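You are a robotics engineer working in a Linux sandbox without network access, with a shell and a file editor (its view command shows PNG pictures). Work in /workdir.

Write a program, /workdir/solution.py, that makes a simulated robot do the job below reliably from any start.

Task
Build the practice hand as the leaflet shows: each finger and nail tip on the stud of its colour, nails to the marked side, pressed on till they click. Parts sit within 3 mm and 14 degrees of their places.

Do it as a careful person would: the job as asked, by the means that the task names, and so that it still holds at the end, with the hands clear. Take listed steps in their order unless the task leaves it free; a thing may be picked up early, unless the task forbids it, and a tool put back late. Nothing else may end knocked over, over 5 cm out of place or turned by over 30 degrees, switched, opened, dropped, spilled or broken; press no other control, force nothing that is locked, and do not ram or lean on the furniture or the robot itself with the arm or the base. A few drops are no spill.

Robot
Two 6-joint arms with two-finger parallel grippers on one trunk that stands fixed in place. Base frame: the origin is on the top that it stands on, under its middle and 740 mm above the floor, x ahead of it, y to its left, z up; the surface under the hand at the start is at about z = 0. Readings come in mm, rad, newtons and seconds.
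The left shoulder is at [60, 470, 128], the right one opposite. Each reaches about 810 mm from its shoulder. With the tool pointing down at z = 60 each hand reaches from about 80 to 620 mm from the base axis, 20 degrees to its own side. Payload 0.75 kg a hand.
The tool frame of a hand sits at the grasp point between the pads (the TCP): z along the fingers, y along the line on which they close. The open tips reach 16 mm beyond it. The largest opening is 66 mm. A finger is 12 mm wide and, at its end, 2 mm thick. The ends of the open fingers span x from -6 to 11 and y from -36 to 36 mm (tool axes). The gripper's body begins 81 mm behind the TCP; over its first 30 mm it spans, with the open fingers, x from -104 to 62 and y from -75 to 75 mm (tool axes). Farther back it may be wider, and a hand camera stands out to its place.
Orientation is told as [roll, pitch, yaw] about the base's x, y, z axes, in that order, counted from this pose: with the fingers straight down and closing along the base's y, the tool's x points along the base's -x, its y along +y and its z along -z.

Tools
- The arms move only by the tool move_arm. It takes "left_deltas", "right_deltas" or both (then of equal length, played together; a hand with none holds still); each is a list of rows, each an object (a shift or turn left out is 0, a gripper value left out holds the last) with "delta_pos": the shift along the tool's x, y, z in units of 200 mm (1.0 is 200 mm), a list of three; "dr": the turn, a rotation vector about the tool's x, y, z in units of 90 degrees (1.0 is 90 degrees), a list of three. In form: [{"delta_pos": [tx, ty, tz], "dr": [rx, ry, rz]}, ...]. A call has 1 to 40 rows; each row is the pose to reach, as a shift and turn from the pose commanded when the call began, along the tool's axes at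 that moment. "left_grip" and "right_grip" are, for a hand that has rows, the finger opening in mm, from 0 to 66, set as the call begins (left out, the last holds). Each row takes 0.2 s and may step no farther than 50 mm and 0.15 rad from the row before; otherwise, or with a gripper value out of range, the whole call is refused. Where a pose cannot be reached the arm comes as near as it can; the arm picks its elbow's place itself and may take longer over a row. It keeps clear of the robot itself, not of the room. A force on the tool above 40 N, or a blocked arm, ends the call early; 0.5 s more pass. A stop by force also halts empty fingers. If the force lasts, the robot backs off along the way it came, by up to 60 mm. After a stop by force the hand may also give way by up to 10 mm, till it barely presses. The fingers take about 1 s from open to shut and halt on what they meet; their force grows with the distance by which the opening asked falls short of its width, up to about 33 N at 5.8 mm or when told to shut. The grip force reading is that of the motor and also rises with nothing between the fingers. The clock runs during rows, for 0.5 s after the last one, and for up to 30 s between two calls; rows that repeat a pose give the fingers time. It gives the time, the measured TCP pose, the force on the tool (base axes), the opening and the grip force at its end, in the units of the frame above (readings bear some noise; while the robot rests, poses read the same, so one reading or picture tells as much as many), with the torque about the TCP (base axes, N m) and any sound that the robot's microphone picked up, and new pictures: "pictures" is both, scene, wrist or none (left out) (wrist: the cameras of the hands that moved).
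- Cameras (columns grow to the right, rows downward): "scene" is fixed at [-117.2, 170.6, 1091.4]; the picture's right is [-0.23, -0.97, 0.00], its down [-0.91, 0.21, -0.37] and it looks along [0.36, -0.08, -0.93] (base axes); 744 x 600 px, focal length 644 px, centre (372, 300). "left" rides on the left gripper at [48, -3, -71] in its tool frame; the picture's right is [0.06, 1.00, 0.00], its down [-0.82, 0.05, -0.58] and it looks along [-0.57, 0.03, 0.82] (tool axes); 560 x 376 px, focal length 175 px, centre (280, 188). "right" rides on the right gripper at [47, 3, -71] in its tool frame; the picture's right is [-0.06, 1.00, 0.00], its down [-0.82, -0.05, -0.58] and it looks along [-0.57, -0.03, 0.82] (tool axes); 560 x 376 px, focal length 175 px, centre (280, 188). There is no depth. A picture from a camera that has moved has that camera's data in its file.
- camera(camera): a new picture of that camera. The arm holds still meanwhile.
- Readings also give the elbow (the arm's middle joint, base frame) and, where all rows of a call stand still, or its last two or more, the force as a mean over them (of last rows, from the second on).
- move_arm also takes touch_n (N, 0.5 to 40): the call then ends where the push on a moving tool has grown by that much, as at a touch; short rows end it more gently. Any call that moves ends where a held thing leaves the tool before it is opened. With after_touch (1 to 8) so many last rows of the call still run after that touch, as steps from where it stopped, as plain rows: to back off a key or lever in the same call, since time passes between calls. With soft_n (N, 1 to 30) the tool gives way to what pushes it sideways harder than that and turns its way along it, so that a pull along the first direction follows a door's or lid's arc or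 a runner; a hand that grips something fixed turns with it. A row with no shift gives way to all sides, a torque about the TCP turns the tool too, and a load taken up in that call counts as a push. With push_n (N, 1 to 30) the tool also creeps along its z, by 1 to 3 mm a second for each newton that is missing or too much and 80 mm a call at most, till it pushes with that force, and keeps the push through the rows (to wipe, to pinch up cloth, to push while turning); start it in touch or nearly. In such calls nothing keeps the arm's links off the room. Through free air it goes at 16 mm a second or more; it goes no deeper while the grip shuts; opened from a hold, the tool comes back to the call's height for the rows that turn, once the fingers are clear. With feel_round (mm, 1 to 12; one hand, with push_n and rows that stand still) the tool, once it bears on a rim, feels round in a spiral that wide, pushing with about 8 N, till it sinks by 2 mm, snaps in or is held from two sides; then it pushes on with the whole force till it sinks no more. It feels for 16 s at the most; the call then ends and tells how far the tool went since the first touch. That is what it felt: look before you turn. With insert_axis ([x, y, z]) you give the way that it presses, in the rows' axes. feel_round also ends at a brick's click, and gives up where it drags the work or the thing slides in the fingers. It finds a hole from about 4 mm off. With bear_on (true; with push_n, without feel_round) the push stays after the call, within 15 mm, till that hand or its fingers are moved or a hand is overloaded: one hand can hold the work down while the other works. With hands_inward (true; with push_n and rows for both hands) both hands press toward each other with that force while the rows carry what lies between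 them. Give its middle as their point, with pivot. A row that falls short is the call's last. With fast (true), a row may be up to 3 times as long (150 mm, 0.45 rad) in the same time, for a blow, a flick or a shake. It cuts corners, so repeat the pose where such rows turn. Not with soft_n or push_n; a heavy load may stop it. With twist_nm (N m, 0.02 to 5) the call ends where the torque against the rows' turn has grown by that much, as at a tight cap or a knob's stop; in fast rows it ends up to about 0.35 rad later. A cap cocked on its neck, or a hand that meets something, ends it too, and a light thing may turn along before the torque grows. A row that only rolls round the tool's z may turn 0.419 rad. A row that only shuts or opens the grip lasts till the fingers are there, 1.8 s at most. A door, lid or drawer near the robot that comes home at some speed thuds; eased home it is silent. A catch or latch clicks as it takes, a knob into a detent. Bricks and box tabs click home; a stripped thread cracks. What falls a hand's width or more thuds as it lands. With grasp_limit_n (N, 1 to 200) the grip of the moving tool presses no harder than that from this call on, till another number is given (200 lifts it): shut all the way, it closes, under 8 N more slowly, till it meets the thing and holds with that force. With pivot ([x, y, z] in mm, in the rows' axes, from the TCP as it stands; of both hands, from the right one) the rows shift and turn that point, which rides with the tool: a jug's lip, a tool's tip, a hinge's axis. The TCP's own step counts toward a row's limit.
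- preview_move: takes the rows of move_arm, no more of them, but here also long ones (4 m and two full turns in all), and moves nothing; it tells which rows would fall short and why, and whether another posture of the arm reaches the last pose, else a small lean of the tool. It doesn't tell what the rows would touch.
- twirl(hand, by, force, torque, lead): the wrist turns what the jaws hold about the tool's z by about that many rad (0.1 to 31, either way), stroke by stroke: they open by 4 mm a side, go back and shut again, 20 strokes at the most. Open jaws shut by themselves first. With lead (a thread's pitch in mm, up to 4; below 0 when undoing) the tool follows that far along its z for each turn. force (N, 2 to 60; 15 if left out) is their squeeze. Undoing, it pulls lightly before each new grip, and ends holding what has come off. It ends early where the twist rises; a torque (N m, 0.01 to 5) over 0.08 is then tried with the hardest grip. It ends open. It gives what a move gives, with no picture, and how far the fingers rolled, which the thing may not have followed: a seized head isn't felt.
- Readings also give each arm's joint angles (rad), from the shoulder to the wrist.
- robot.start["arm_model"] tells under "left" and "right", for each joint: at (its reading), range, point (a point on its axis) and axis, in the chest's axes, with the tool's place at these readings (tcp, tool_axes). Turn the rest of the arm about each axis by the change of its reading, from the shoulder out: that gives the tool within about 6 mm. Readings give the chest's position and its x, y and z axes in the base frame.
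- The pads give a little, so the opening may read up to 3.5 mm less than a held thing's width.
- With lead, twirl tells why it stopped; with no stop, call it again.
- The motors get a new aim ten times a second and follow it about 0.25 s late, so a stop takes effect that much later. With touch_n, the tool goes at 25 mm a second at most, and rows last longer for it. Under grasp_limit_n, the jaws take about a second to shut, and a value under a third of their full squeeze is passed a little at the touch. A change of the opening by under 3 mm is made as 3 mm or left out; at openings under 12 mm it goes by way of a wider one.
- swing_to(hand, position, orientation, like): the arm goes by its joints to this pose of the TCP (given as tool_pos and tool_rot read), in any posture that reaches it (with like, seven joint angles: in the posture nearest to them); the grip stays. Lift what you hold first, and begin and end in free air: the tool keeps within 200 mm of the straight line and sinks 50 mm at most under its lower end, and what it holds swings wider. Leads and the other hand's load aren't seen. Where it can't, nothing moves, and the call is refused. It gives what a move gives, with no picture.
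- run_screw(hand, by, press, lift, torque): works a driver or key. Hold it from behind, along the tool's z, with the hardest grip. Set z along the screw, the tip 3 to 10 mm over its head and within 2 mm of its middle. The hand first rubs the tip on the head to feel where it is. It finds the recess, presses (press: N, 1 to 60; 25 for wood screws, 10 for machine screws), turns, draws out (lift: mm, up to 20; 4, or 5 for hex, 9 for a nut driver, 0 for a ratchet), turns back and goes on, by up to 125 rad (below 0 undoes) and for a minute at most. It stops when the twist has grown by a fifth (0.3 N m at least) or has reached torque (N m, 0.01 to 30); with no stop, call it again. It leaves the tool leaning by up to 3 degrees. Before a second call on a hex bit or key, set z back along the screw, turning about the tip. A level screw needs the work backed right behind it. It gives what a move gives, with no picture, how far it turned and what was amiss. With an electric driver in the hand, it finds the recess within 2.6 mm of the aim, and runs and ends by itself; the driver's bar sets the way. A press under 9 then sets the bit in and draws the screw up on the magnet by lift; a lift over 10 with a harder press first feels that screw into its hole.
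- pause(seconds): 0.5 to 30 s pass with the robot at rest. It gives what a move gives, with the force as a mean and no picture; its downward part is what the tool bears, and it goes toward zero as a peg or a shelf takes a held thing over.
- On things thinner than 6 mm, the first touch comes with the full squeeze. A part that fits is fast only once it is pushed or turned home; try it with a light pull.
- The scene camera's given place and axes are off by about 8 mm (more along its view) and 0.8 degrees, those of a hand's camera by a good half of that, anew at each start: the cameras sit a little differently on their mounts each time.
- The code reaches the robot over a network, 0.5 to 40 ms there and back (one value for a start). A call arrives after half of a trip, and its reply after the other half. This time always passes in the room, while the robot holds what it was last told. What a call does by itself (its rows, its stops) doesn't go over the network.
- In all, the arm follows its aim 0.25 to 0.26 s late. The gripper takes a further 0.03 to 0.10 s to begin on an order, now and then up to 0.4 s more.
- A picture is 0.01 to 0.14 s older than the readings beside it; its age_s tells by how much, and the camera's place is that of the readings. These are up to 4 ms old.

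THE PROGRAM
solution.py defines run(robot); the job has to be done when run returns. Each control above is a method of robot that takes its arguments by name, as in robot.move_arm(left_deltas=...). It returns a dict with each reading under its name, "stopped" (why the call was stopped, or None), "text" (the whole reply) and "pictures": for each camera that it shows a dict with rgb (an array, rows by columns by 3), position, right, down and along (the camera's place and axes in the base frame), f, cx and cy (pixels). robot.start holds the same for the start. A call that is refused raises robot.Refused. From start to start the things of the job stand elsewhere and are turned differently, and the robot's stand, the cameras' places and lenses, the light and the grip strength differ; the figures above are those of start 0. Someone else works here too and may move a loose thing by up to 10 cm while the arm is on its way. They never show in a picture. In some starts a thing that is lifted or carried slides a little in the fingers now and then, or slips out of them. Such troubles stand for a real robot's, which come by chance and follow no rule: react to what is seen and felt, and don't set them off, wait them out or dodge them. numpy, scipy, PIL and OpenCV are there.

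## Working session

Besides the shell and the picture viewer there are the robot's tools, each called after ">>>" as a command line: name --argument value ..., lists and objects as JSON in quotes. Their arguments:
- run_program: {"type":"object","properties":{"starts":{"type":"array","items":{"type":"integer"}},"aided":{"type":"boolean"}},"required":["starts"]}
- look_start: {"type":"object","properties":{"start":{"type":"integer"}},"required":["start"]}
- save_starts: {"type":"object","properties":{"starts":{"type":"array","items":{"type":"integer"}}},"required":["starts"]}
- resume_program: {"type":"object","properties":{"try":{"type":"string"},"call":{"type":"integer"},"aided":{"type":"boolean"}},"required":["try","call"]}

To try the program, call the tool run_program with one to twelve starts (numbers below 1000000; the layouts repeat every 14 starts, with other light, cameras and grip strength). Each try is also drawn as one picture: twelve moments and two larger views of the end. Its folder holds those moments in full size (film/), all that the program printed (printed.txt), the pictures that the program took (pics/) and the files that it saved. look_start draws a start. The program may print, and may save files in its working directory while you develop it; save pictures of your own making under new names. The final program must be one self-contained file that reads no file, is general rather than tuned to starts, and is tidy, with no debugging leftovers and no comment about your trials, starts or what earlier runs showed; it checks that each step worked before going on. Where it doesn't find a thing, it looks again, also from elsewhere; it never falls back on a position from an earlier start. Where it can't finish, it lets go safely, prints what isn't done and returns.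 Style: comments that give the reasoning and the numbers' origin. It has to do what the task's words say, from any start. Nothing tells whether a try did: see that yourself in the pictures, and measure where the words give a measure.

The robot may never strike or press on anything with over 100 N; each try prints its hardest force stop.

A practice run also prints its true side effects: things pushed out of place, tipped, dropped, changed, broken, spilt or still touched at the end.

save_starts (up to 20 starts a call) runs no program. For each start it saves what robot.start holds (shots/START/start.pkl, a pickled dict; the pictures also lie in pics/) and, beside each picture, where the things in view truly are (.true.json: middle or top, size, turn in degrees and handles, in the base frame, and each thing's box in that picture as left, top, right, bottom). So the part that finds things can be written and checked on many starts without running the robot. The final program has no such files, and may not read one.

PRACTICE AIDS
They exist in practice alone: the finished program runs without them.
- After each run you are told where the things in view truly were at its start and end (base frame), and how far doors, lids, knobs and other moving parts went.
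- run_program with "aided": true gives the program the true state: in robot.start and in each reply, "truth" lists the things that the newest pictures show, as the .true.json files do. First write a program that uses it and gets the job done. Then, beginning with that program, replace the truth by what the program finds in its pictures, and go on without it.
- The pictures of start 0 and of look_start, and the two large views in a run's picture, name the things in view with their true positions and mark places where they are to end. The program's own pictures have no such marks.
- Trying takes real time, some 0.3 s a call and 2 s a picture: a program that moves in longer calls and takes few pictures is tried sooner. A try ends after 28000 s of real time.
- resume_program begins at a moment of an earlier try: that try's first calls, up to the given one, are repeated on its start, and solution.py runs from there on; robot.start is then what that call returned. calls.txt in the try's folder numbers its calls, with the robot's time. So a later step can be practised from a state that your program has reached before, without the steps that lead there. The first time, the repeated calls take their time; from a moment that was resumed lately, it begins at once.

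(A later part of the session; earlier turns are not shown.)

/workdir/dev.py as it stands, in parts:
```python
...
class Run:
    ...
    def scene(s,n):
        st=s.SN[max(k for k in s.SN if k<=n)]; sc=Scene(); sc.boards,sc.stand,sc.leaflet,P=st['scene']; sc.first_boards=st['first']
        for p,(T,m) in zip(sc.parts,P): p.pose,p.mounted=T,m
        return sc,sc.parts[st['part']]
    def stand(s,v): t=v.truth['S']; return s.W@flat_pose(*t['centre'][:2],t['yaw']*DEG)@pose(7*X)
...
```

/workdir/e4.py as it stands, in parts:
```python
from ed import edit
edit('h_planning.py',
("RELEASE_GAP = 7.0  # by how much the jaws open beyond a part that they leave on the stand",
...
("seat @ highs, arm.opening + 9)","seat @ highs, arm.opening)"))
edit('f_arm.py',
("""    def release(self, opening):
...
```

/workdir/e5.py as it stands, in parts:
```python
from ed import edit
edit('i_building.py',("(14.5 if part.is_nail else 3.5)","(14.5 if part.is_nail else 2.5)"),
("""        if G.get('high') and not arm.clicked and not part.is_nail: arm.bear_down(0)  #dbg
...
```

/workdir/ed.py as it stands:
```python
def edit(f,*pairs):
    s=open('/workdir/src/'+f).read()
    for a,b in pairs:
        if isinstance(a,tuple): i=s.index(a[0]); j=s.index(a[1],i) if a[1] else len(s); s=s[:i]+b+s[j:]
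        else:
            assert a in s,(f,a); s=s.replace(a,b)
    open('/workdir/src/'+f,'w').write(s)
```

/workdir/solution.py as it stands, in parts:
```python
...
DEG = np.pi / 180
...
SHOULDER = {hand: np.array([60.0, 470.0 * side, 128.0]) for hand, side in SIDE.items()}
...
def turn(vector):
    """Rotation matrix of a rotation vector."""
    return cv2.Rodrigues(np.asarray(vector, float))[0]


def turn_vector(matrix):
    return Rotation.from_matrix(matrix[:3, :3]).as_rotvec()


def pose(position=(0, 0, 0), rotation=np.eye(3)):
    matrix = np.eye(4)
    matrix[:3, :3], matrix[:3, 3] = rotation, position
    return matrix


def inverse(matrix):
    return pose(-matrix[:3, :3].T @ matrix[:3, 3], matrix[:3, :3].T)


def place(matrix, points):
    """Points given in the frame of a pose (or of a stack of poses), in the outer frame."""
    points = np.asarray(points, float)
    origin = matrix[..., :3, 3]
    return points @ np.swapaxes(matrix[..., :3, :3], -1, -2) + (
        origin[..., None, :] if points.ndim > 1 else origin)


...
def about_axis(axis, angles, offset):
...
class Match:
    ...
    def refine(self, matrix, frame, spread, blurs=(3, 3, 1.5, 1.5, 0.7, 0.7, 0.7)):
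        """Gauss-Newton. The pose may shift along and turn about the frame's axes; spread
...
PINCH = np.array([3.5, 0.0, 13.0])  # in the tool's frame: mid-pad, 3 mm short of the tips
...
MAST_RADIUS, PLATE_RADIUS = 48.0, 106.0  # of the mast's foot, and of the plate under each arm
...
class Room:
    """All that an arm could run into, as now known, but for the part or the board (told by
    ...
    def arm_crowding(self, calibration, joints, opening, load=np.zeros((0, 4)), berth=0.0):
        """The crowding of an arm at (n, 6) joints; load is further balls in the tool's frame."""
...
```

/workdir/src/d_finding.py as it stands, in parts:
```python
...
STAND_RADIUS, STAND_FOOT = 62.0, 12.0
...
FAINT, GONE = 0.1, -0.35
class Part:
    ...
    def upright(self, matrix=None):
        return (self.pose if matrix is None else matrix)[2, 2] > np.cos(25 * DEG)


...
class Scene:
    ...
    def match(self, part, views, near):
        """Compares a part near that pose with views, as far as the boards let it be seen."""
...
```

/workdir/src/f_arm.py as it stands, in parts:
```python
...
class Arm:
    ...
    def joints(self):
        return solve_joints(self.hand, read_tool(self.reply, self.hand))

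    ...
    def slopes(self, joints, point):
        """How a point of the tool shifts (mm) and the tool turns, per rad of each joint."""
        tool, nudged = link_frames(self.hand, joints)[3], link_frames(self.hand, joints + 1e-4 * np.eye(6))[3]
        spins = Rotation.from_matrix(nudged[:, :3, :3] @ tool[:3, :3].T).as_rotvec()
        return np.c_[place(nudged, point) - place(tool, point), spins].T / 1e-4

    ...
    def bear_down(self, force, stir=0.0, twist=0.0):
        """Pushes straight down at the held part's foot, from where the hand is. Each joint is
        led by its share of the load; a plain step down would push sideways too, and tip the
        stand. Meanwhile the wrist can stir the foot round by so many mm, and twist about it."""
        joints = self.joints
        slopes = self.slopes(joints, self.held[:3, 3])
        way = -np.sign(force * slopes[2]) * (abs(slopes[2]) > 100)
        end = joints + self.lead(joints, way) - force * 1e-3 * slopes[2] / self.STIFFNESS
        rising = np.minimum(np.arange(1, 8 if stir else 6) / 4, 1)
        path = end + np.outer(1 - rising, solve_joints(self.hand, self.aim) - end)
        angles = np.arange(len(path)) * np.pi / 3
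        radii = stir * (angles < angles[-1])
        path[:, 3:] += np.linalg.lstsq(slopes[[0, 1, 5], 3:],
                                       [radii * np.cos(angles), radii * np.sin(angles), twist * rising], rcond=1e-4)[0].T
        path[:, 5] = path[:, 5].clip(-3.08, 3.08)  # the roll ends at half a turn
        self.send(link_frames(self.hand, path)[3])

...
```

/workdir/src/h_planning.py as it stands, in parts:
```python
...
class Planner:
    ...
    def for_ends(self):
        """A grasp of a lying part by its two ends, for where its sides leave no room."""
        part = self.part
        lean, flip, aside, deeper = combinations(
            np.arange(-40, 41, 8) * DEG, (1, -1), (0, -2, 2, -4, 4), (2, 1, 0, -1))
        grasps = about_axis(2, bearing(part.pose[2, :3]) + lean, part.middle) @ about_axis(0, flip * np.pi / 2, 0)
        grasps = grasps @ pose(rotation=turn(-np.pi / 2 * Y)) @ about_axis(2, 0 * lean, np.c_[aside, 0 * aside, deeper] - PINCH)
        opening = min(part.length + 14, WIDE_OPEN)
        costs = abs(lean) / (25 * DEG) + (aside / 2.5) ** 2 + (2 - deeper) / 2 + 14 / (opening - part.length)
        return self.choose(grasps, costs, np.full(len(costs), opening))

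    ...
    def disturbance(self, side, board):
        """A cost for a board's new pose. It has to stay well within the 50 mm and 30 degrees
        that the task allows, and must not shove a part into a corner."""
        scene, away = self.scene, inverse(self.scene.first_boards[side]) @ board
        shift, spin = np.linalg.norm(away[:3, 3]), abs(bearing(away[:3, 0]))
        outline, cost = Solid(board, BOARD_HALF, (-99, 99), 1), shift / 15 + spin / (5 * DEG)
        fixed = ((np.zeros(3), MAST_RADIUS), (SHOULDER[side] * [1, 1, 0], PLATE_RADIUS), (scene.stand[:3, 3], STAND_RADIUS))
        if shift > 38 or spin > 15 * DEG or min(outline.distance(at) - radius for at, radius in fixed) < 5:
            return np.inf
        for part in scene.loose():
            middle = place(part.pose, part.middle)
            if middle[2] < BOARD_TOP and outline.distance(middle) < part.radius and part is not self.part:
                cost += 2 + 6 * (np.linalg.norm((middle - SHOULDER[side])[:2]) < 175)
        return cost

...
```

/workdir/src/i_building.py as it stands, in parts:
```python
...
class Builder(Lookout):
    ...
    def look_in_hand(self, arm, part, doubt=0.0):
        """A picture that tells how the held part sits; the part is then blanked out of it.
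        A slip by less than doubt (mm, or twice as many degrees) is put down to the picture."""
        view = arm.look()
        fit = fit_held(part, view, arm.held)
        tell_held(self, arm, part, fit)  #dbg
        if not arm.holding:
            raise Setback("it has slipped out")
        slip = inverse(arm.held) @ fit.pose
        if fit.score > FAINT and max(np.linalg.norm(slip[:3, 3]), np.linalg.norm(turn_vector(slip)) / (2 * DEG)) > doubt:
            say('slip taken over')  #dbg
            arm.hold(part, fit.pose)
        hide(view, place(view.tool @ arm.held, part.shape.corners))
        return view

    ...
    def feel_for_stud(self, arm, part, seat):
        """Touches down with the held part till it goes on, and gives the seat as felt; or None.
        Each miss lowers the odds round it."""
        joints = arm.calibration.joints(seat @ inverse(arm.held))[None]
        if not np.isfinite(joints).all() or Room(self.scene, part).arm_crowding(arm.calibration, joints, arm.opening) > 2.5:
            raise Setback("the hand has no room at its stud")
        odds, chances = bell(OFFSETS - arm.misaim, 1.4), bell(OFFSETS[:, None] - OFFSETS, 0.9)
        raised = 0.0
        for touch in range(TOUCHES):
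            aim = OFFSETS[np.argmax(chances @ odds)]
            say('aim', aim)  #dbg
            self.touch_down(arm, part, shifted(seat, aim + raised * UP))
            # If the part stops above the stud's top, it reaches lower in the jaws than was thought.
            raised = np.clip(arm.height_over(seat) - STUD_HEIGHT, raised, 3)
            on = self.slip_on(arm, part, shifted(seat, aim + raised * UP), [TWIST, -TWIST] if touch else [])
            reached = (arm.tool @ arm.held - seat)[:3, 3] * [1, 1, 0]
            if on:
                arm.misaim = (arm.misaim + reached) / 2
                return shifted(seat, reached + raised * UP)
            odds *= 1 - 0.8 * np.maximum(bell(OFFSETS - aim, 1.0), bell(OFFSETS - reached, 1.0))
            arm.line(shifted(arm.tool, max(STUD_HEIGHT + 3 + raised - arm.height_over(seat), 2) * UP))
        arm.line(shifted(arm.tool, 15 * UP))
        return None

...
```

```bash
cd /workdir && cat src/d_finding.py
```

```text
# --------------------------------------------------------------------------------------
# Finding the things
# --------------------------------------------------------------------------------------

HOLE_FLOOR, HOLE_RADIUS = 15.0, 11.0
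STAND_RADIUS, STAND_FOOT = 62.0, 12.0
LEAFLET_HALF, LEAFLET_HEIGHT, LEAFLET_SLOPE = 210.0, 265.0, 0.51  # an A3 sheet leaning back

Fit = collections.namedtuple("Fit", "pose area score")
Sighting = collections.namedtuple("Sighting", "part middle fit")
# A thing counts as found from the first score on. One that was there a moment ago counts as
# gone below the second: in the shade it may score 0, while a bare table scores -1.
FAINT, GONE = 0.1, -0.35


class Part:
    """A finger or a nail tip, and what is known of its place."""

    def __init__(self, colour, is_nail):
        self.colour, self.is_nail = colour, is_nail
        self.name = f"{colour} {'nail tip' if is_nail else 'finger'}"
        self.radius, self.length = (NAILS if is_nail else FINGERS)[colour]
        self.shape = (nail_shape if is_nail else finger_shape)(colour)
        self.middle = self.length / 2 * UP
        self.paint = np.array([0, -0.6 * self.radius, self.length / 2] if is_nail else [0, 0, BAND_HEIGHT / 2])
        self.seat = pose(COLLARS[colour] + is_nail * (FINGERS[colour][1] - STUD_HEIGHT) * UP)
        self.pose = None  # while it is loose on the table or a board, and has been found
        self.mounted, self.failures, self.ruled_out = False, 0, []

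    def laid_flat(self, matrix, level):
        """That pose brought to rest on a level surface. A nail tip sinks forward by 9 degrees
        with its shell on top, and with its shell below it is propped up by 4."""
        shell_up = -matrix[2, 1] * self.is_nail
        dip = np.interp(shell_up, (-1, 0, 0.8), (-4, 0, 9)) * DEG + np.arcsin(matrix[2, 2])
        axes = turn(dip * unit(np.cross(UP, matrix[:3, 2]))) @ matrix[:3, :3]
        middle = np.r_[place(matrix, self.middle)[:2], level + self.radius - 0.3 - 1.2 * shell_up]
        return pose(middle - axes @ self.middle, axes)

    def upright(self, matrix=None):
        return (self.pose if matrix is None else matrix)[2, 2] > np.cos(25 * DEG)


def visible(view, points):
    """Which points fall into the picture, beside the hand's fingers; and their pixels."""
    pixels = view.project(points)
    ahead = (points - view.eye) @ view.camera[:3, 2] > 20
    inside = (abs(pixels - view.size / 2) < view.size / 2 - 4).all(-1)
    return ahead * inside * sample(clear_of_hand(view), pixels), pixels


def best_views(views, point, count=4):
    """The nearest views that show a point and its surroundings."""
    around = point + 16 * np.array([X, -X, Y, -Y])
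    showing = [view for view in views if visible(view, around)[0].min() > 0.5]
    return sorted(showing, key=lambda view: np.linalg.norm(view.eye - point))[:count]


def mosaic(views, points, layers):
    """At a grid of points, the mean of the layers (a function of the view) over all views."""
    total, weights = 0.0, 1e-3
    for view in views:
        seen, pixels = visible(view, points)
        weight = (seen * (200 / np.linalg.norm(points - view.eye, axis=-1)).clip(0, 1) ** 2)[..., None]
        total, weights = total + weight * sample(layers(view), pixels), weights + weight
    return total / weights


def paint_layers(view):
    """The five colours' masks, blurred so that views a few mm apart still agree."""
    if "paints" not in view.masks:
        view.masks["paints"] = np.dstack([cv2.GaussianBlur(mask(view, c), (0, 0), 1.5) for c in COLOURS])
    return view.masks["paints"]


# The part of the table that is searched, as a grid with rows along x and columns along y.
GRID_STEP, GRID_CORNER = 3.0, np.array([-99.0, -480.0])
GRID = np.dstack([*(np.mgrid[:215, :321] * GRID_STEP + GRID_CORNER[:, None, None]), np.zeros((215, 321))])


def on_grid(image, points):
    """Values of an image of GRID at (n, m, 2 or 3) points."""
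    return sample(image, (points[..., 1::-1] - GRID_CORNER[::-1]) / GRID_STEP + 0.5)


def flat_poses(xs, ys, yaws):
    x, y, yaw = (axis.ravel() for axis in np.meshgrid(xs, ys, yaws))
    return about_axis(2, yaw, np.c_[x, y, 0 * x])


def find_leaflet(views):
    """The pose of the middle of the leaflet's lower edge; its x points away from the robot.

    The sheet is where no table shows, with table to be seen before and beside it.
    """
    def table(view):
        near = 1 - ramp(np.linalg.norm(cv2.blur(view.chroma, (3, 3)), axis=2), 0.05, 0.1)
        return np.dstack([near, near]).astype(np.float32)

    poses = flat_poses(np.arange(240, 480, 8), np.arange(-200, 201, 10), np.arange(-27, 28, 3) * DEG)
    along, total = np.linspace(-1, 1, 15) * (LEAFLET_HALF - 10), 0
    for height in (0, 40):
        image = mosaic(views, GRID + height * UP, table)[..., 0].astype(np.float32)
        back = LEAFLET_SLOPE * height
        inside = [(back + depth, y, 0) for y in along for depth in ((5, 15, 30) if height == 0 else (0,))]
        outside = [(back, side * (LEAFLET_HALF + gap), 0) for side in (1, -1) for gap in (8, 16, 24, 32)]
        outside += [(-depth, y, 0) for y in along for depth in (5, 15)] if height == 0 else []
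        for points, sign in ((inside, -1), (outside, 1)):
            total = total + sign * (on_grid(image, place(poses, points)) - 0.4).sum(1)
    return poses[np.argmax(total)]


class Scene:
    """Where everything is believed to be."""

    def __init__(self):
        self.parts = [Part(colour, is_nail) for is_nail in (False, True) for colour in COLOURS]
        self.boards, self.stand, self.leaflet, self.parts_unknown = {}, None, None, False
        self.first_boards = {}  # where they stood before any was slid aside

    def loose(self):
        return [part for part in self.parts if part.pose is not None]

    def holes(self):
        return np.concatenate([place(board, np.c_[BOARD_HOLES, [HOLE_FLOOR] * 5])
                               for board in self.boards.values()])

    def beyond_boards(self, points):
        """How far points lie outside the nearest board's outline; below 0 on a board."""
        return np.min([(abs(place(inverse(board), points)[..., :2]) - BOARD_HALF).max(-1)
                       for board in self.boards.values()], 0)

    def surface(self, points):
        """The height of what a part would rest on at these points."""
        height = np.where(self.beyond_boards(points) < 0, BOARD_TOP, 0.0)
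        on_stand = np.linalg.norm((points - self.stand[:3, 3])[..., :2], axis=-1) < STAND_RADIUS
        return np.where(on_stand, STAND_FOOT, height)

    def built_shape(self):
        """The stand with the parts that are on it, in the stand's frame."""
        return sum((part.shape.moved(part.seat) for part in self.parts if part.mounted), stand_shape())

    def fit_stand(self, views, near, swing=0.12):
        """Fits the stand by its colours alone, from a pose whose yaw is off by about swing."""
        match = Match(views, self.built_shape(), near, skin_weight=0)
        fitted = match.refine(near, near, [6, 6, 0, 0, 0, swing])
        return Fit(fitted, *match.rate(fitted))

    def fit_seat(self, part, views):
        """A part's seat, fitted by its own stud alone, since a finger has some play."""
        stud_middle = place(self.stand @ part.seat, STUD_HEIGHT / 2 * UP)
        match = Match(views, self.built_shape(), self.stand, skin_weight=0, focus=(stud_middle, 14))
        return match.refine(self.stand, self.stand, [1.5, 1.5, 0, 0, 0, 0], (1.5, 0.7, 0.7)) @ part.seat

    def find_stand(self, views):
        """The stand's pose, from the row of five colours at the height of its studs."""
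        poses = flat_poses(np.arange(40, 400, 4), np.arange(-170, 171, 4), [0.0])
        images = {z: mosaic(views, GRID + (z + 4) * UP, paint_layers).astype(np.float32)
                  for z in {collar[2] for collar in COLLARS.values()}}
        images = [np.sqrt(images[z][..., i]) for i, (_, _, z) in enumerate(COLLARS.values())]
        trials = []
        for yaw in np.arange(0, 360, 5) * DEG:
            studs = place(poses @ flat_pose(0, 0, yaw), list(COLLARS.values()))
            votes = sum(on_grid(image, studs[:, i:i + 1]) for i, image in enumerate(images))
            trials.append((votes.max(), poses[votes.argmax()] @ flat_pose(0, 0, yaw)))
        rough = max(trials, key=lambda trial: trial[0])[1]
        return self.fit_stand(best_views(views, rough[:3, 3] + 105 * UP) or views, rough).pose

    def standing_pose(self, part, spot, yaw):
        """Upright with its paint at that spot, or in the hole that is there."""
        foot = spot - turn(yaw * UP) @ part.paint
        holes = self.holes()
        gaps = np.linalg.norm((holes - foot)[:, :2], axis=1)
        return flat_pose(*foot[:2], yaw, HOLE_FLOOR if gaps.min() < 8 else self.surface(foot))

    def lying_pose(self, part, spot, direction, roll):
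        """Lying with its paint at that spot; an end that reaches over a board is propped up."""
        axes = turn(direction * UP) @ turn(np.pi / 2 * Y) @ turn(roll * UP)
        foot = spot - axes @ part.paint
        flat = part.laid_flat(pose(foot, axes), self.surface(foot + axes @ part.middle))
        ends = self.surface(place(flat, np.outer((2, part.length - 2), UP)))
        rise = np.arctan2(ends[1] - ends[0], part.length)
        middle = np.r_[place(flat, part.middle)[:2], ends.mean() + part.radius]
        propped = pose(middle, turn(rise * np.cross(axes[:, 2], UP)) @ axes) @ pose(-part.middle)
        return flat, propped if rise else None

    def match(self, part, views, near):
        """Compares a part near that pose with views, as far as the boards let it be seen."""
        shape = part.shape
        if part.upright(near) and abs(near[2, 3] - HOLE_FLOOR) < 2:
            shape = Shape([(np.maximum(corners, [-99, -99, 3.5]), *rest) for corners, *rest in shape.pieces],
                          shape.colours)
        low = place(near, shape.corners)[:, 2].max() < BOARD_TOP + 3
        return Match(views, shape, near, slack=10, cover=self.beyond_boards if low else None)

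    def fit_part(self, part, views, near, spread=4.0):
        """Fits a part from a rough pose."""
        views = best_views(views, place(near, part.middle))
        if not views:
            return Fit(near, 0.0, -1.0)
        # An upright part is held to its surface; a lying one may lean on a board's edge.
        free = [spread, spread, 0.3, 0, 0] if part.upright(near) else [spread] * 3 + [0.2, 0.2]
        match = self.match(part, views, near)
        fitted = match.refine(near, near @ pose(part.middle), free + [0.7 * part.is_nail])
        middle = place(fitted, part.middle)
        level = 0.0 if middle[2] < BOARD_TOP + 2 else self.surface(middle)
        if not part.upright(near) and middle[2] < level + part.radius + 4:
            flat, across = part.laid_flat(fitted, level), unit(np.cross(UP, fitted[:3, 2]))
            frame = pose(place(flat, part.middle), np.c_[across, np.cross(flat[:3, 2], across), flat[:3, 2]])
            fitted = part.laid_flat(match.refine(flat, frame, [spread, 0, spread, 0, 0.2, 0.7 * part.is_nail],
                                                 (1.5, 1.5, 0.7, 0.7)), level)
        area, score = match.rate(fitted)
        # One view alone is easily matched by a wrong pose.
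        return Fit(fitted, area * min(len(views) / 2, 1), score)

    def fit_level(self, part, view):
        """Fits a part to a single view, which can only tell how it has slid on its surface."""
        match = self.match(part, [view], part.pose)
        fitted = match.refine(part.pose, pose(place(part.pose, part.middle)), [3, 3, 0, 0, 0, 0.1 * (not part.upright())])
        return Fit(fitted, *match.rate(fitted))

    def fit_at(self, part, views, spot):
        """Tries every way in which a part can rest with its paint at a spot."""
        views, fits = best_views(views, spot), [Fit(None, 0.0, -1.0)]
        if views:
            turns = np.arange(4 if part.is_nail else 1) * np.pi / 2
            standing = [self.standing_pose(part, spot, yaw + step) for yaw in turns for step in (0, np.pi / 4)]
            lying, propped = zip(*(self.lying_pose(part, spot, direction, roll)
                                   for direction in np.arange(16) * np.pi / 8 for roll in turns))
            cover = self.beyond_boards if self.beyond_boards(spot) > 0 else None
            for trials, count, cover in ((standing, 1, None), (lying, 3, cover), (propped, 1, None)):
                match = Match(views, part.shape, pose(spot - part.shape.middle), part.length / 2 + 5, cover=cover)
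                rated = sorted(((match.rate(trial, 3), trial) for trial in trials if trial is not None),
                               key=lambda pair: -pair[0][0])
                fits += [self.fit_part(part, views, trial) for (_, score), trial in rated[:count] if score > -0.2]
        return max(fits, key=lambda fit: fit.area)

    def paint_spots(self, views, around):
        """{colour: the likeliest spots of that colour, just above the table or the boards}."""
        floor = GRID + self.surface(GRID)[..., None] * UP
        votes = np.max([mosaic(views, floor + height * UP, paint_layers) for height in (8, 22, 36, 50)], 0)
        # The leaflet's drawings have the same colours.
        sheet = place(inverse(self.leaflet), GRID)
        votes[(sheet[..., 0] > -8) & (abs(sheet[..., 1]) < LEAFLET_HALF + 5)] = 0
        for solid in BASE_DRUMS.values():
            votes[solid.distance(GRID + 40 * UP) < -12] = 0
        if around is not None:
            votes[np.linalg.norm(GRID - around, axis=-1) > 140] = 0
        spots = {}
        for colour, image in zip(COLOURS, np.moveaxis(votes.astype(np.float32), -1, 0)):
            image = cv2.GaussianBlur(image, (0, 0), 1)
            peaks = (image == cv2.dilate(image, np.ones((11, 11), np.uint8))) & (image > 0.02)
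            spots[colour] = (floor[peaks] + 12 * UP)[np.argsort(-image[peaks])[:4]]
        return spots

    def find_parts(self, views, wanted, least, around=None):
        """Searches the table, or just round a point, for parts. One that is not seen with
        at least that score gets no pose."""
        for view in views:  # the stand has the same colours
            hide(view, place(self.stand, self.built_shape().corners))
        spots, found = self.paint_spots(views, around), []
        for part in wanted:
            fits = [self.fit_at(part, views, spot) for spot in spots[part.colour]]
            fits += [] if part.pose is None else [self.fit_part(part, views, part.pose)]
            found += [Sighting(part, place(fit.pose, part.middle), fit) for fit in fits if fit.score > least]
            part.pose = None

        def doubtful(one):
            """Something else is known to be there, or a closer look has found nothing there."""
            rivals = [other.middle for other in found
                      if other.part.colour != one.part.colour and other.fit.area > one.fit.area]
            rivals += [place(other.pose, other.middle) for other in self.loose()]
            return any(np.linalg.norm(point - one.middle) < 12 for point in rivals + one.part.ruled_out)

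        found = [one for one in found if not doubtful(one)]
        if around is not None:  # what shows right there is likelier than a look-alike farther off
            found = [one for one in found if np.linalg.norm(one.middle - around) < 25] or found
        # A nail tip's shape fits inside a finger, so the two of a colour are chosen together.
        for colour in COLOURS:
            own = [one for one in found if one.part.colour == colour]
            choices = [[one] for one in own] + [
                [a, b] for a, b in itertools.combinations(own, 2)
                if a.part is not b.part and np.linalg.norm(a.middle - b.middle) > 28]
            for part, _, fit in max(choices, key=lambda choice: sum(one.fit.area for one in choice), default=[]):
                part.pose = self.fit_part(part, views, fit.pose).pose
                part.score = fit.score  #dbg

    def fit_boards(self, views, slack):
        """Fits the boards anew, to those edges that lie within so many mm of their outlines."""
        outlines = outlines_in(views)
        for share in (1, 1 / 3, 1 / 9, 1 / 27):
            gate, near = max(share * slack, 4), []
            for view, side, pixels in outlines:
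                ranges = np.linalg.norm(view.on_plane(pixels, BOARD_TOP) - view.eye, axis=1)
                misses = ranges * abs(outline_distance(view.local_rays(pixels), view.camera, self.boards[side]))
                near.append((view, side, pixels[(misses < gate) & (ranges < 450)]))
            self.boards, _ = fit_outlines([outline for outline in near if len(outline[2]) > 10], self.boards,
                                          max(share * slack / 3, 0.8), firmness=150 / slack)

    def fit_neighbours(self, part, views):
        for other in self.loose():
            if other is not part and np.linalg.norm((other.pose - part.pose)[:3, 3]) < 110:
                fit = self.fit_part(other, views, other.pose)
                if fit.score > 0.5:
                    other.pose = fit.pose

    def crease_votes(self, part, view):
        """Round an upright finger, from above 0 where this view shows the knuckle's dark
        creases to below 0 where it shows plain skin. They mark the nail side."""
        outward = np.c_[np.cos(AROUND), np.sin(AROUND), 0 * AROUND]
        knuckle = place(self.fit_level(part, view).pose, KNUCKLE * (part.length - STUD_HEIGHT) * UP)
        heights = np.arange(-4.6, 7.5, 0.4)
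        seen, pixels = visible(view, knuckle + (part.radius - 0.3) * outward + heights[:, None, None] * UP)
        weights = ramp(outward @ heading(bearing(view.eye - knuckle)), 0.3, 0.6) * seen.min(0)
        shade, depths = np.log(sample(view.rgb.astype(np.float32).mean(2), pixels) + 5), []
        # Up each strip of skin, three lines 2.6 mm apart are fitted beside an even change of
        # shade. Blurred as they are here, real ones come out about 0.2 deep.
        for middle in np.arange(-0.9, 1.9, 0.3):
            lines = np.exp(-0.5 * ((heights[:, None] - middle - [-2.6, 0, 2.6]) / 0.7) ** 2).sum(1)
            depths.append(np.linalg.pinv(np.c_[-lines, heights, np.ones_like(heights)])[0] @ shade)
        depth = max(depths, key=lambda depth: np.maximum(depth, 0) ** 2 @ weights)
        return np.clip(depth / 0.1 - 1, -1, 1) * weights


AROUND, CREASE_SPAN = np.arange(-180, 180, 2) * DEG, 37 * DEG


def nail_side(votes):
    """The bearing at which creases best fit the votes, or else where they could still be
    hidden; and the share of them that has been seen."""
    apart = abs(wrap(AROUND[:, None] - AROUND))
    band = ramp(CREASE_SPAN - apart, -5 * DEG, 5 * DEG)
    shares = band @ votes / band[0].sum()
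    best = np.argmax(shares + 0.05 * np.cos(apart) @ np.minimum(votes, 0) / len(votes))
    return AROUND[best], shares[best]


def fit_held(part, view, held):
    """Fits a part's pose in the tool's frame: it can slide along the pads and swivel. Its turn
    about its own axis is better known from before it was gripped, and is left as it is."""
    axis = held[:3, 2]
    pinch = pose(held[:3, 3] + axis * (axis @ (PINCH - held[:3, 3])), np.c_[np.cross(Y, axis), Y, axis])

    def fit_from(swivel):
        trial = view.tool @ pinch @ pose(rotation=turn(swivel * DEG * Y)) @ inverse(pinch) @ held
        match = Match([view], part.shape, trial, slack=10, skin_weight=0.4)
        match.windows[0].known[..., 0] = 1  # the camera looks in between the jaws, which hide none of the paint
        fitted = match.refine(trial, view.tool @ pinch, [1.5, 0.3, 1.5, 0, 0.07, 0])
        return Fit(inverse(view.tool) @ fitted, *match.rate(fitted))

    # A nail's shell shows edge on and scores low, so a far swivel is believed only on good grounds.
    fit = fit_from(0)
    swivelled = map(fit_from, (15, -15, 30, -30, 45, -45) if fit.score < 2 * FAINT else ())
    return max([fit] + [other for other in swivelled if other.score > 0.5], key=lambda one: one.score)
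```

```bash
cd /workdir && cp -r src src_ctx10 && cp solution.py /tmp/sol_before.py && cat > /tmp/tidy.py <<'EOF'
from ed import edit
edit('d_finding.py', ("""        fitted = match.refine(part.pose, pose(place(part.pose, part.middle)), [3, 3, 0, 0, 0, 0.1 * (not part.upright())])
""", """        free = [3, 3, 0, 0, 0, 0.1 * (not part.upright())]
        fitted = match.refine(part.pose, pose(place(part.pose, part.middle)), free)
"""))
edit('f_arm.py', ("""        path[:, 3:] += np.linalg.lstsq(slopes[[0, 1, 5], 3:],
                                       [radii * np.cos(angles), radii * np.sin(angles), twist * rising], rcond=1e-4)[0].T
""", """        wanted = [radii * np.cos(angles), radii * np.sin(angles), twist * rising]
        path[:, 3:] += np.linalg.lstsq(slopes[[0, 1, 5], 3:], wanted, rcond=1e-4)[0].T
"""))
edit('h_planning.py', ("""        grasps = grasps @ pose(rotation=turn(-np.pi / 2 * Y)) @ about_axis(2, 0 * lean, np.c_[aside, 0 * aside, deeper] - PINCH)
""", """        grasps = (grasps @ pose(rotation=turn(-np.pi / 2 * Y))
                  @ about_axis(2, 0 * lean, np.c_[aside, 0 * aside, deeper] - PINCH))
"""), ("""        fixed = ((np.zeros(3), MAST_RADIUS), (SHOULDER[side] * [1, 1, 0], PLATE_RADIUS), (scene.stand[:3, 3], STAND_RADIUS))
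""", """        fixed = ((np.zeros(3), MAST_RADIUS), (SHOULDER[side] * [1, 1, 0], PLATE_RADIUS),
                 (scene.stand[:3, 3], STAND_RADIUS))
"""))
edit('i_building.py', ("""        slip = inverse(arm.held) @ fit.pose
        if fit.score > FAINT and max(np.linalg.norm(slip[:3, 3]), np.linalg.norm(turn_vector(slip)) / (2 * DEG)) > doubt:
""", """        slip = inverse(arm.held) @ fit.pose
        slipped = max(np.linalg.norm(slip[:3, 3]), np.linalg.norm(turn_vector(slip)) / (2 * DEG))
        if fit.score > FAINT and slipped > doubt:
"""), ("""        joints = arm.calibration.joints(seat @ inverse(arm.held))[None]
        if not np.isfinite(joints).all() or Room(self.scene, part).arm_crowding(arm.calibration, joints, arm.opening) > 2.5:
""", """        joints, room = arm.calibration.joints(seat @ inverse(arm.held))[None], Room(self.scene, part)
        if not np.isfinite(joints).all() or room.arm_crowding(arm.calibration, joints, arm.opening) > 2.5:
"""))
EOF
PYTHONPATH=/workdir python3 /tmp/tidy.py && ./build.sh final && diff /tmp/sol_before.py solution.py; awk 'length>118{print FILENAME": "FNR": "length}' solution.py | head; grep -n -i -E "dbg|say\(|tell_|truth|start [0-9]|run 0|trial run|open\(|pickle" solution.py | head -20
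```

```text
2189 solution.py
865c865,866
<         fitted = match.refine(part.pose, pose(place(part.pose, part.middle)), [3, 3, 0, 0, 0, 0.1 * (not part.upright())])
---
>         free = [3, 3, 0, 0, 0, 0.1 * (not part.upright())]
>         fitted = match.refine(part.pose, pose(place(part.pose, part.middle)), free)
1359,1360c1360,1361
<         path[:, 3:] += np.linalg.lstsq(slopes[[0, 1, 5], 3:],
<                                        [radii * np.cos(angles), radii * np.sin(angles), twist * rising], rcond=1e-4)[0].T
---
>         wanted = [radii * np.cos(angles), radii * np.sin(angles), twist * rising]
>         path[:, 3:] += np.linalg.lstsq(slopes[[0, 1, 5], 3:], wanted, rcond=1e-4)[0].T
1748c1749,1750
<         grasps = grasps @ pose(rotation=turn(-np.pi / 2 * Y)) @ about_axis(2, 0 * lean, np.c_[aside, 0 * aside, deeper] - PINCH)
---
>         grasps = (grasps @ pose(rotation=turn(-np.pi / 2 * Y))
>                   @ about_axis(2, 0 * lean, np.c_[aside, 0 * aside, deeper] - PINCH))
1808c1810,1811
<         fixed = ((np.zeros(3), MAST_RADIUS), (SHOULDER[side] * [1, 1, 0], PLATE_RADIUS), (scene.stand[:3, 3], STAND_RADIUS))
---
>         fixed = ((np.zeros(3), MAST_RADIUS), (SHOULDER[side] * [1, 1, 0], PLATE_RADIUS),
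>                  (scene.stand[:3, 3], STAND_RADIUS))
1996c1999,2000
<         if fit.score > FAINT and max(np.linalg.norm(slip[:3, 3]), np.linalg.norm(turn_vector(slip)) / (2 * DEG)) > doubt:
---
>         slipped = max(np.linalg.norm(slip[:3, 3]), np.linalg.norm(turn_vector(slip)) / (2 * DEG))
>         if fit.score > FAINT and slipped > doubt:
2074,2075c2078,2079
<         joints = arm.calibration.joints(seat @ inverse(arm.held))[None]
<         if not np.isfinite(joints).all() or Room(self.scene, part).arm_crowding(arm.calibration, joints, arm.opening) > 2.5:
---
>         joints, room = arm.calibration.joints(seat @ inverse(arm.held))[None], Room(self.scene, part)
>         if not np.isfinite(joints).all() or room.arm_crowding(arm.calibration, joints, arm.opening) > 2.5:
solution.py: 1722: 119
```

```bash
cd /workdir && cat src/b_view.py
```

```text
# --------------------------------------------------------------------------------------
# Pictures, and the calibration of the arms from them
# --------------------------------------------------------------------------------------

class Calibration:
    """How one arm truly stands when its motors read given angles.

    The error is described by 17 numbers: a zero offset for each joint, a shift and a tilt
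    of the arm's base, and a shift and a turn of the camera on its mount.
    """

    # Likely size of each number: the readings are "2 to 6 degrees and some millimetres"
    # off, mostly in the wrist; a camera sits about 4 mm and 0.5 degrees off its given place.
    SPREAD = np.r_[np.array([0.7, 0.5, 0.5, 3, 3, 3]) * DEG, 2, 2, 1.5, 0.3 * DEG, 0.3 * DEG,
                   3, 3, 3, [0.4 * DEG] * 3]

    def __init__(self, hand, given_mount):
        self.hand, self.given_mount = hand, given_mount
        self.table_chroma = np.zeros(2)
        self.set(np.zeros(17))

    def set(self, scaled):
        self.scaled = np.array(scaled)
        numbers = self.scaled * self.SPREAD
        foot = SHOULDER[self.hand] * [1, 1, 0]
        self.offsets = numbers[:6]
        self.base = pose(foot + numbers[6:9], turn([*numbers[9:11], 0])) @ pose(-foot)
        self.mount = shifted(self.given_mount @ pose(rotation=turn(numbers[14:])), numbers[11:14])

    def frames(self, joints):
        return [self.base @ frame for frame in link_frames(self.hand, joints + self.offsets)]

    def tool(self, joints):
        return self.base @ link_frames(self.hand, joints + self.offsets)[3]

    def joints(self, tool):
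        return wrap(solve_joints(self.hand, inverse(self.base) @ tool) - self.offsets)


def log_chroma(rgb, blur):
    """log(R/G) and log(B/G), which shade and exposure leave nearly alone, and brightness."""
    smooth = cv2.GaussianBlur(rgb.astype(np.float32), (0, 0), blur) + 3
    return np.log(smooth[..., ::2] / smooth[..., 1:2]), smooth.max(2)


def sample(image, pixels):
    """An image's values at (n, 2) or (n, m, 2) pixel positions; (0, 0) is its corner.
    Masks are kept as bytes to save memory, and come out from 0 to 1."""
    grid = np.asarray(pixels, np.float32).reshape(len(pixels), -1, 2) - 0.5
    values = cv2.remap(image, grid[..., 0], grid[..., 1], cv2.INTER_LINEAR,
                       borderMode=cv2.BORDER_REPLICATE)
    values = values / np.float32(255) if image.dtype == np.uint8 else values
    return values.reshape(np.shape(pixels)[:-1] + image.shape[2:])


class View:
    """One picture of a hand camera, with the arm's joints and opening at that moment."""

    def __init__(self, calibration, reply):
        picture = reply["pictures"][calibration.hand]
        self.calibration, self.rgb = calibration, picture["rgb"]
        self.focal, self.centre = picture["f"], np.array([picture["cx"], picture["cy"]])
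        self.size = np.array(self.rgb.shape[1::-1])
        self.opening = reply[calibration.hand + "_grip_width"]
        self.joints = solve_joints(calibration.hand,
                                   read_camera(picture) @ inverse(calibration.given_mount))
        self.raw_chroma, self.brightness = log_chroma(self.rgb, 0.6)
        self.update()

    @property
    def chroma(self):
        """Counted from the table's colour, which takes out the camera's colour cast."""
        return self.raw_chroma - self.calibration.table_chroma.astype(np.float32)

    def update(self):
        """Takes over the calibration as it now stands."""
        self.tool = self.calibration.tool(self.joints)
        self.camera = self.tool @ self.calibration.mount
        self.eye = self.camera[:3, 3]
        self.masks = {}
        return self

    def project(self, points, camera=None):
        camera = self.camera if camera is None else camera
        local = (points - camera[:3, 3]) @ camera[:3, :3]
        return self.centre + self.focal * local[..., :2] / np.maximum(local[..., 2:], 3.0)

    def local_rays(self, pixels):
        flat = (np.asarray(pixels, float) - self.centre) / self.focal
        rays = np.concatenate([flat, np.ones_like(flat[..., :1])], -1)
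        return rays / np.linalg.norm(rays, axis=-1, keepdims=True)

    def rays(self, pixels):
        return self.local_rays(pixels) @ self.camera[:3, :3].T

    def on_plane(self, pixels, height):
        """Where the rays through these pixels meet the level plane at that height."""
        rays = self.rays(pixels)
        return self.eye + rays * (height - self.eye[2]) / np.minimum(rays[..., 2:], -0.02)


# The boards, measured in the hand cameras' pictures; their frame is on the table.
BOARD_HALF, BOARD_TOP = np.array([120.0, 85.0]), 20.0
BOARD_HOLES = np.array([[-45, -40], [40, -40], [0, 40], [80, 40], [-80, 40]], float)
WOOD = np.array([0.26, -0.19], np.float32)  # chroma, counted from the table's
# The corners of the wide open fingers' ends in the tool's frame, as the cameras see them.
TIP_CORNERS = np.array([[x, y, 16.2] for y in (-33, 33) for x in (8.6, -1.6)])


def table_chroma(views):
    """The table's colour: of the two commonest ones below the hand, the less red one."""
    grid = np.mgrid[2:150:3, 2:558:3][::-1].reshape(2, -1).T
    values = []
    for view in views:
        x, y, _ = view.on_plane(grid, 0.0).T
        inside = grid[(x > -40) & (x < 330) & (abs(y) < 380)]
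        values.append(view.raw_chroma[inside[:, 1], inside[:, 0]][
            view.brightness[inside[:, 1], inside[:, 0]] > 70])
    values = np.concatenate(values)
    # Table and wood are told apart as the pair of colours that lies WOOD apart.
    counts, edges, _ = np.histogram2d(*values.T, bins=120, range=[[-0.6, 0.6]] * 2)
    counts = cv2.GaussianBlur(counts, (0, 0), 2.5)
    paired = counts * np.roll(counts, -np.round(WOOD * 100).astype(int), (0, 1))
    peak = edges[list(np.unravel_index(paired.argmax(), paired.shape))]
    return np.median(values[np.linalg.norm(values - peak, axis=1) < 0.07], 0)


def tip_corners(views):
    """Pixels of TIP_CORNERS. The fingers are what stays dark in all the pictures."""
    bright = np.percentile([view.brightness for view in views], 85, axis=0).astype(np.float32)
    box = np.ones((9, 9), np.uint8)
    low, high = cv2.erode(bright, box), cv2.dilate(bright, box)
    dark = np.where(high - low > 45, (high + low) / 2, 100) - bright
    dark = (cv2.resize(dark, None, fx=4, fy=4, interpolation=cv2.INTER_CUBIC) > 0)
    dark = cv2.morphologyEx(dark.astype(np.uint8), cv2.MORPH_OPEN, box)
    outlines = cv2.findContours(dark, cv2.RETR_EXTERNAL, cv2.CHAIN_APPROX_NONE)[0]
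    points = (np.concatenate([o[:, 0] for o in outlines if len(o) > 1000]) + 0.5) / 4
    expected = views[0].project(TIP_CORNERS, views[0].calibration.given_mount)
    corners = []
    for upper, inward in zip(expected[::2], (1, -1)):
        near = points[np.linalg.norm(points - upper, axis=1) < 28]
        offsets = points - near[np.argmax(near @ [0.4 * inward, -1])]
        across, down = -inward * offsets[:, 0], offsets[:, 1]
        # From the upper corner, one long edge runs outward; the finger's end runs some
        # 15 px down to the lower corner, where the other long edge begins.
        lines = []
        for edge in ((across > 5) & (across < 50) & (abs(down - 0.37 * across) < 9),
                     (down > 2.5) & (down < 11) & (across < 1.5) & (across > -8),
                     (down > 22) & (down < 75) & (abs(across + 9 - 0.38 * down) < 9)):
            fit = cv2.fitLine(points[edge].astype(np.float32), cv2.DIST_HUBER, 0.3, 0.01, 0.01)
            dx, dy, x, y = fit.ravel()
            lines.append([dy, -dx, dy * x - dx * y])
        corners += [np.linalg.solve(pair[:, :2], pair[:, 2])
                    for pair in (np.array(lines[:2]), np.array(lines[1:]))]
    return np.array(corners)


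def board_edges(view):
    """Pixels where a board borders on the table, as {hand: pixels} by the board's side."""
    chroma = view.chroma
    woodiness = cv2.GaussianBlur(chroma @ (WOOD / (WOOD @ WOOD)), (0, 0), 0.5)
    wood = (woodiness > 0.5) & (chroma[..., 1] < -0.08) & (view.brightness > 35)
    wood = cv2.morphologyEx(wood.astype(np.uint8), cv2.MORPH_OPEN, np.ones((3, 3), np.uint8))
    green, found = view.rgb[..., 1].astype(np.float32), {}
    for outline in cv2.findContours(wood, cv2.RETR_EXTERNAL, cv2.CHAIN_APPROX_NONE)[0]:
        points = outline[:, 0] + 0.5
        if cv2.contourArea(outline) < 600:
            continue
        # The floor and the furniture are wooden too, but lie farther off and spread wider.
        flat = view.on_plane(points, BOARD_TOP)
        x, y, _ = middle = np.median(flat, 0)
        if not (-60 < x < 400 and 60 < abs(y) < 450
                and np.percentile(np.linalg.norm(flat - middle, axis=1), 85) < 240):
            continue
        along = np.roll(points, -4, 0) - np.roll(points, 4, 0)
        outward = along[:, ::-1] * [-1, 1] / (np.linalg.norm(along, axis=1)[:, None] + 1e-6)
        steps = np.arange(-3, 4.1, 0.5)
        lines = points[:, None] + steps[:, None] * outward[:, None]
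        profile = sample(woodiness, lines)
        inner, outer = profile[:, :2].mean(1), profile[:, -2:].mean(1)
        share = (profile - outer[:, None]) / np.maximum(inner - outer, 0.1)[:, None]
        edge = points + (steps[0] + 0.5 * (share.clip(0, 1).sum(1) - 0.5))[:, None] * outward
        good = ((np.linalg.norm(sample(chroma, lines[:, 0]) - WOOD, axis=1) < 0.16)
                & (np.linalg.norm(sample(chroma, lines[:, -1]), axis=1) < 0.09)
                & (sample(green, lines[:, -1]) > 0.75 * sample(green, lines[:, 0]))
                & (abs(edge - view.size / 2) < view.size / 2 - 6).all(1))
        hand = "left" if y > 0 else "right"
        if good.sum() > max(40, 3 * len(found.get(hand, ()))):
            found[hand] = edge[good][::3]
    return found


def outline_distance(rays, camera, board):
    """Angle by which rays (in the camera's frame) pass outside a board's outline."""
    local = inverse(board) @ camera
    eye, rays = local[:3, 3], rays @ local[:3, :3].T
    normals = []
    for axis, sign in itertools.product((0, 1), (1, -1)):
        beyond = sign * eye[axis] - BOARD_HALF[axis]
        # A side that faces the camera shows its lower edge, one that faces away its upper.
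        normal = np.array([0.0, 0.0, -beyond])
        normal[axis] = sign * (eye[2] - (0.0 if beyond > 0 else BOARD_TOP))
        normals.append(unit(normal))
    return (rays @ np.array(normals).T).max(1)


def outlines_in(views):
    """(view, the board's side, pixels) for each board that shows in each view."""
    return [(view, side, pixels) for view in views for side, pixels in board_edges(view).items()]


def fit_outlines(outlines, boards, tolerance, tips=None, firmness=0.3):
    """One robust fit of the boards' poses; tolerance is in pixels. The calibrations in
    tips, {calibration: tip_corners}, are fitted too. Firmness holds the boards to their
    given poses in what the pictures leave open. Returns the boards and the cost."""
    tips = tips or {}
    outlines = [(view, side, view.local_rays(pixels)) for view, side, pixels in outlines if side in boards]
    if not outlines:
        return boards, np.inf
    joints, lens, split = np.array([view.joints for view, _, _ in outlines]), outlines[0][0], 17 * len(tips)

    def moved(numbers):
        shifts = numbers[split:].reshape(-1, 3) * [10, 10, 0.1]
        return {side: board @ flat_pose(*shift) for (side, board), shift in zip(boards.items(), shifts)}

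    def residuals(numbers):
        rest, cameras, frames = [numbers[:split], firmness * numbers[split:]], {}, moved(numbers)
        for i, (calibration, corners) in enumerate(tips.items()):
            calibration.set(numbers[17 * i:17 * i + 17])
            cameras[calibration] = calibration.tool(joints) @ calibration.mount
            rest.append(2 * (lens.project(TIP_CORNERS, calibration.mount) - corners).ravel())
        miss = lens.focal / tolerance * np.concatenate([
            outline_distance(rays, cameras[view.calibration][i] if tips else view.camera, frames[side])
            for i, (view, side, rays) in enumerate(outlines)])
        # Cauchy's loss; neighbouring pixels err together, hence the low weight.
        return np.concatenate([0.7 * np.sign(miss) * np.sqrt(np.log1p(miss ** 2))] + rest)

    start = np.concatenate([calibration.scaled for calibration in tips] + [np.zeros(3 * len(boards))])
    result = least_squares(residuals, start, max_nfev=25, ftol=1e-4)
    residuals(result.x)
    return moved(result.x), result.cost


def calibrate(calibrations, views):
    """Fits the arms' errors and the boards' places to the boards' outlines in all views.

    Returns {hand: the board's pose}, or nothing if a board was not found.
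    """
    tips, boards = {}, {}
    for hand, calibration in calibrations.items():
        own = [view for view in views if view.calibration is calibration]
        calibration.table_chroma, tip = table_chroma(own), {calibration: tip_corners(own)}
        outlines = [outline for outline in outlines_in(view.update() for view in own) if outline[1] == hand]
        if len(outlines) < 3:
            return {}
        x, y, _ = np.concatenate([view.on_plane(pixels, BOARD_TOP) for view, _, pixels in outlines]).mean(0)
        trials = []
        for yaw in (0.0, np.pi / 3, -np.pi / 3):
            calibration.set(np.zeros(17))
            board = {hand: flat_pose(x, y, yaw)}
            for tolerance in (15, 4):
                board, cost = fit_outlines(outlines, board, tolerance, tip)
            trials.append((cost, board, calibration.scaled))
        _, board, scaled = min(trials, key=lambda trial: trial[0])
        calibration.set(scaled)
        boards.update(fit_outlines(outlines, board, 1.0, tip)[0])
        tips.update(tip)
    outlines = outlines_in(view.update() for view in views)
    for tolerance in (3.0, 0.6):
        boards, _ = fit_outlines(outlines, boards, tolerance, tips)
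    for view in views:
        view.update()
    return boards
```

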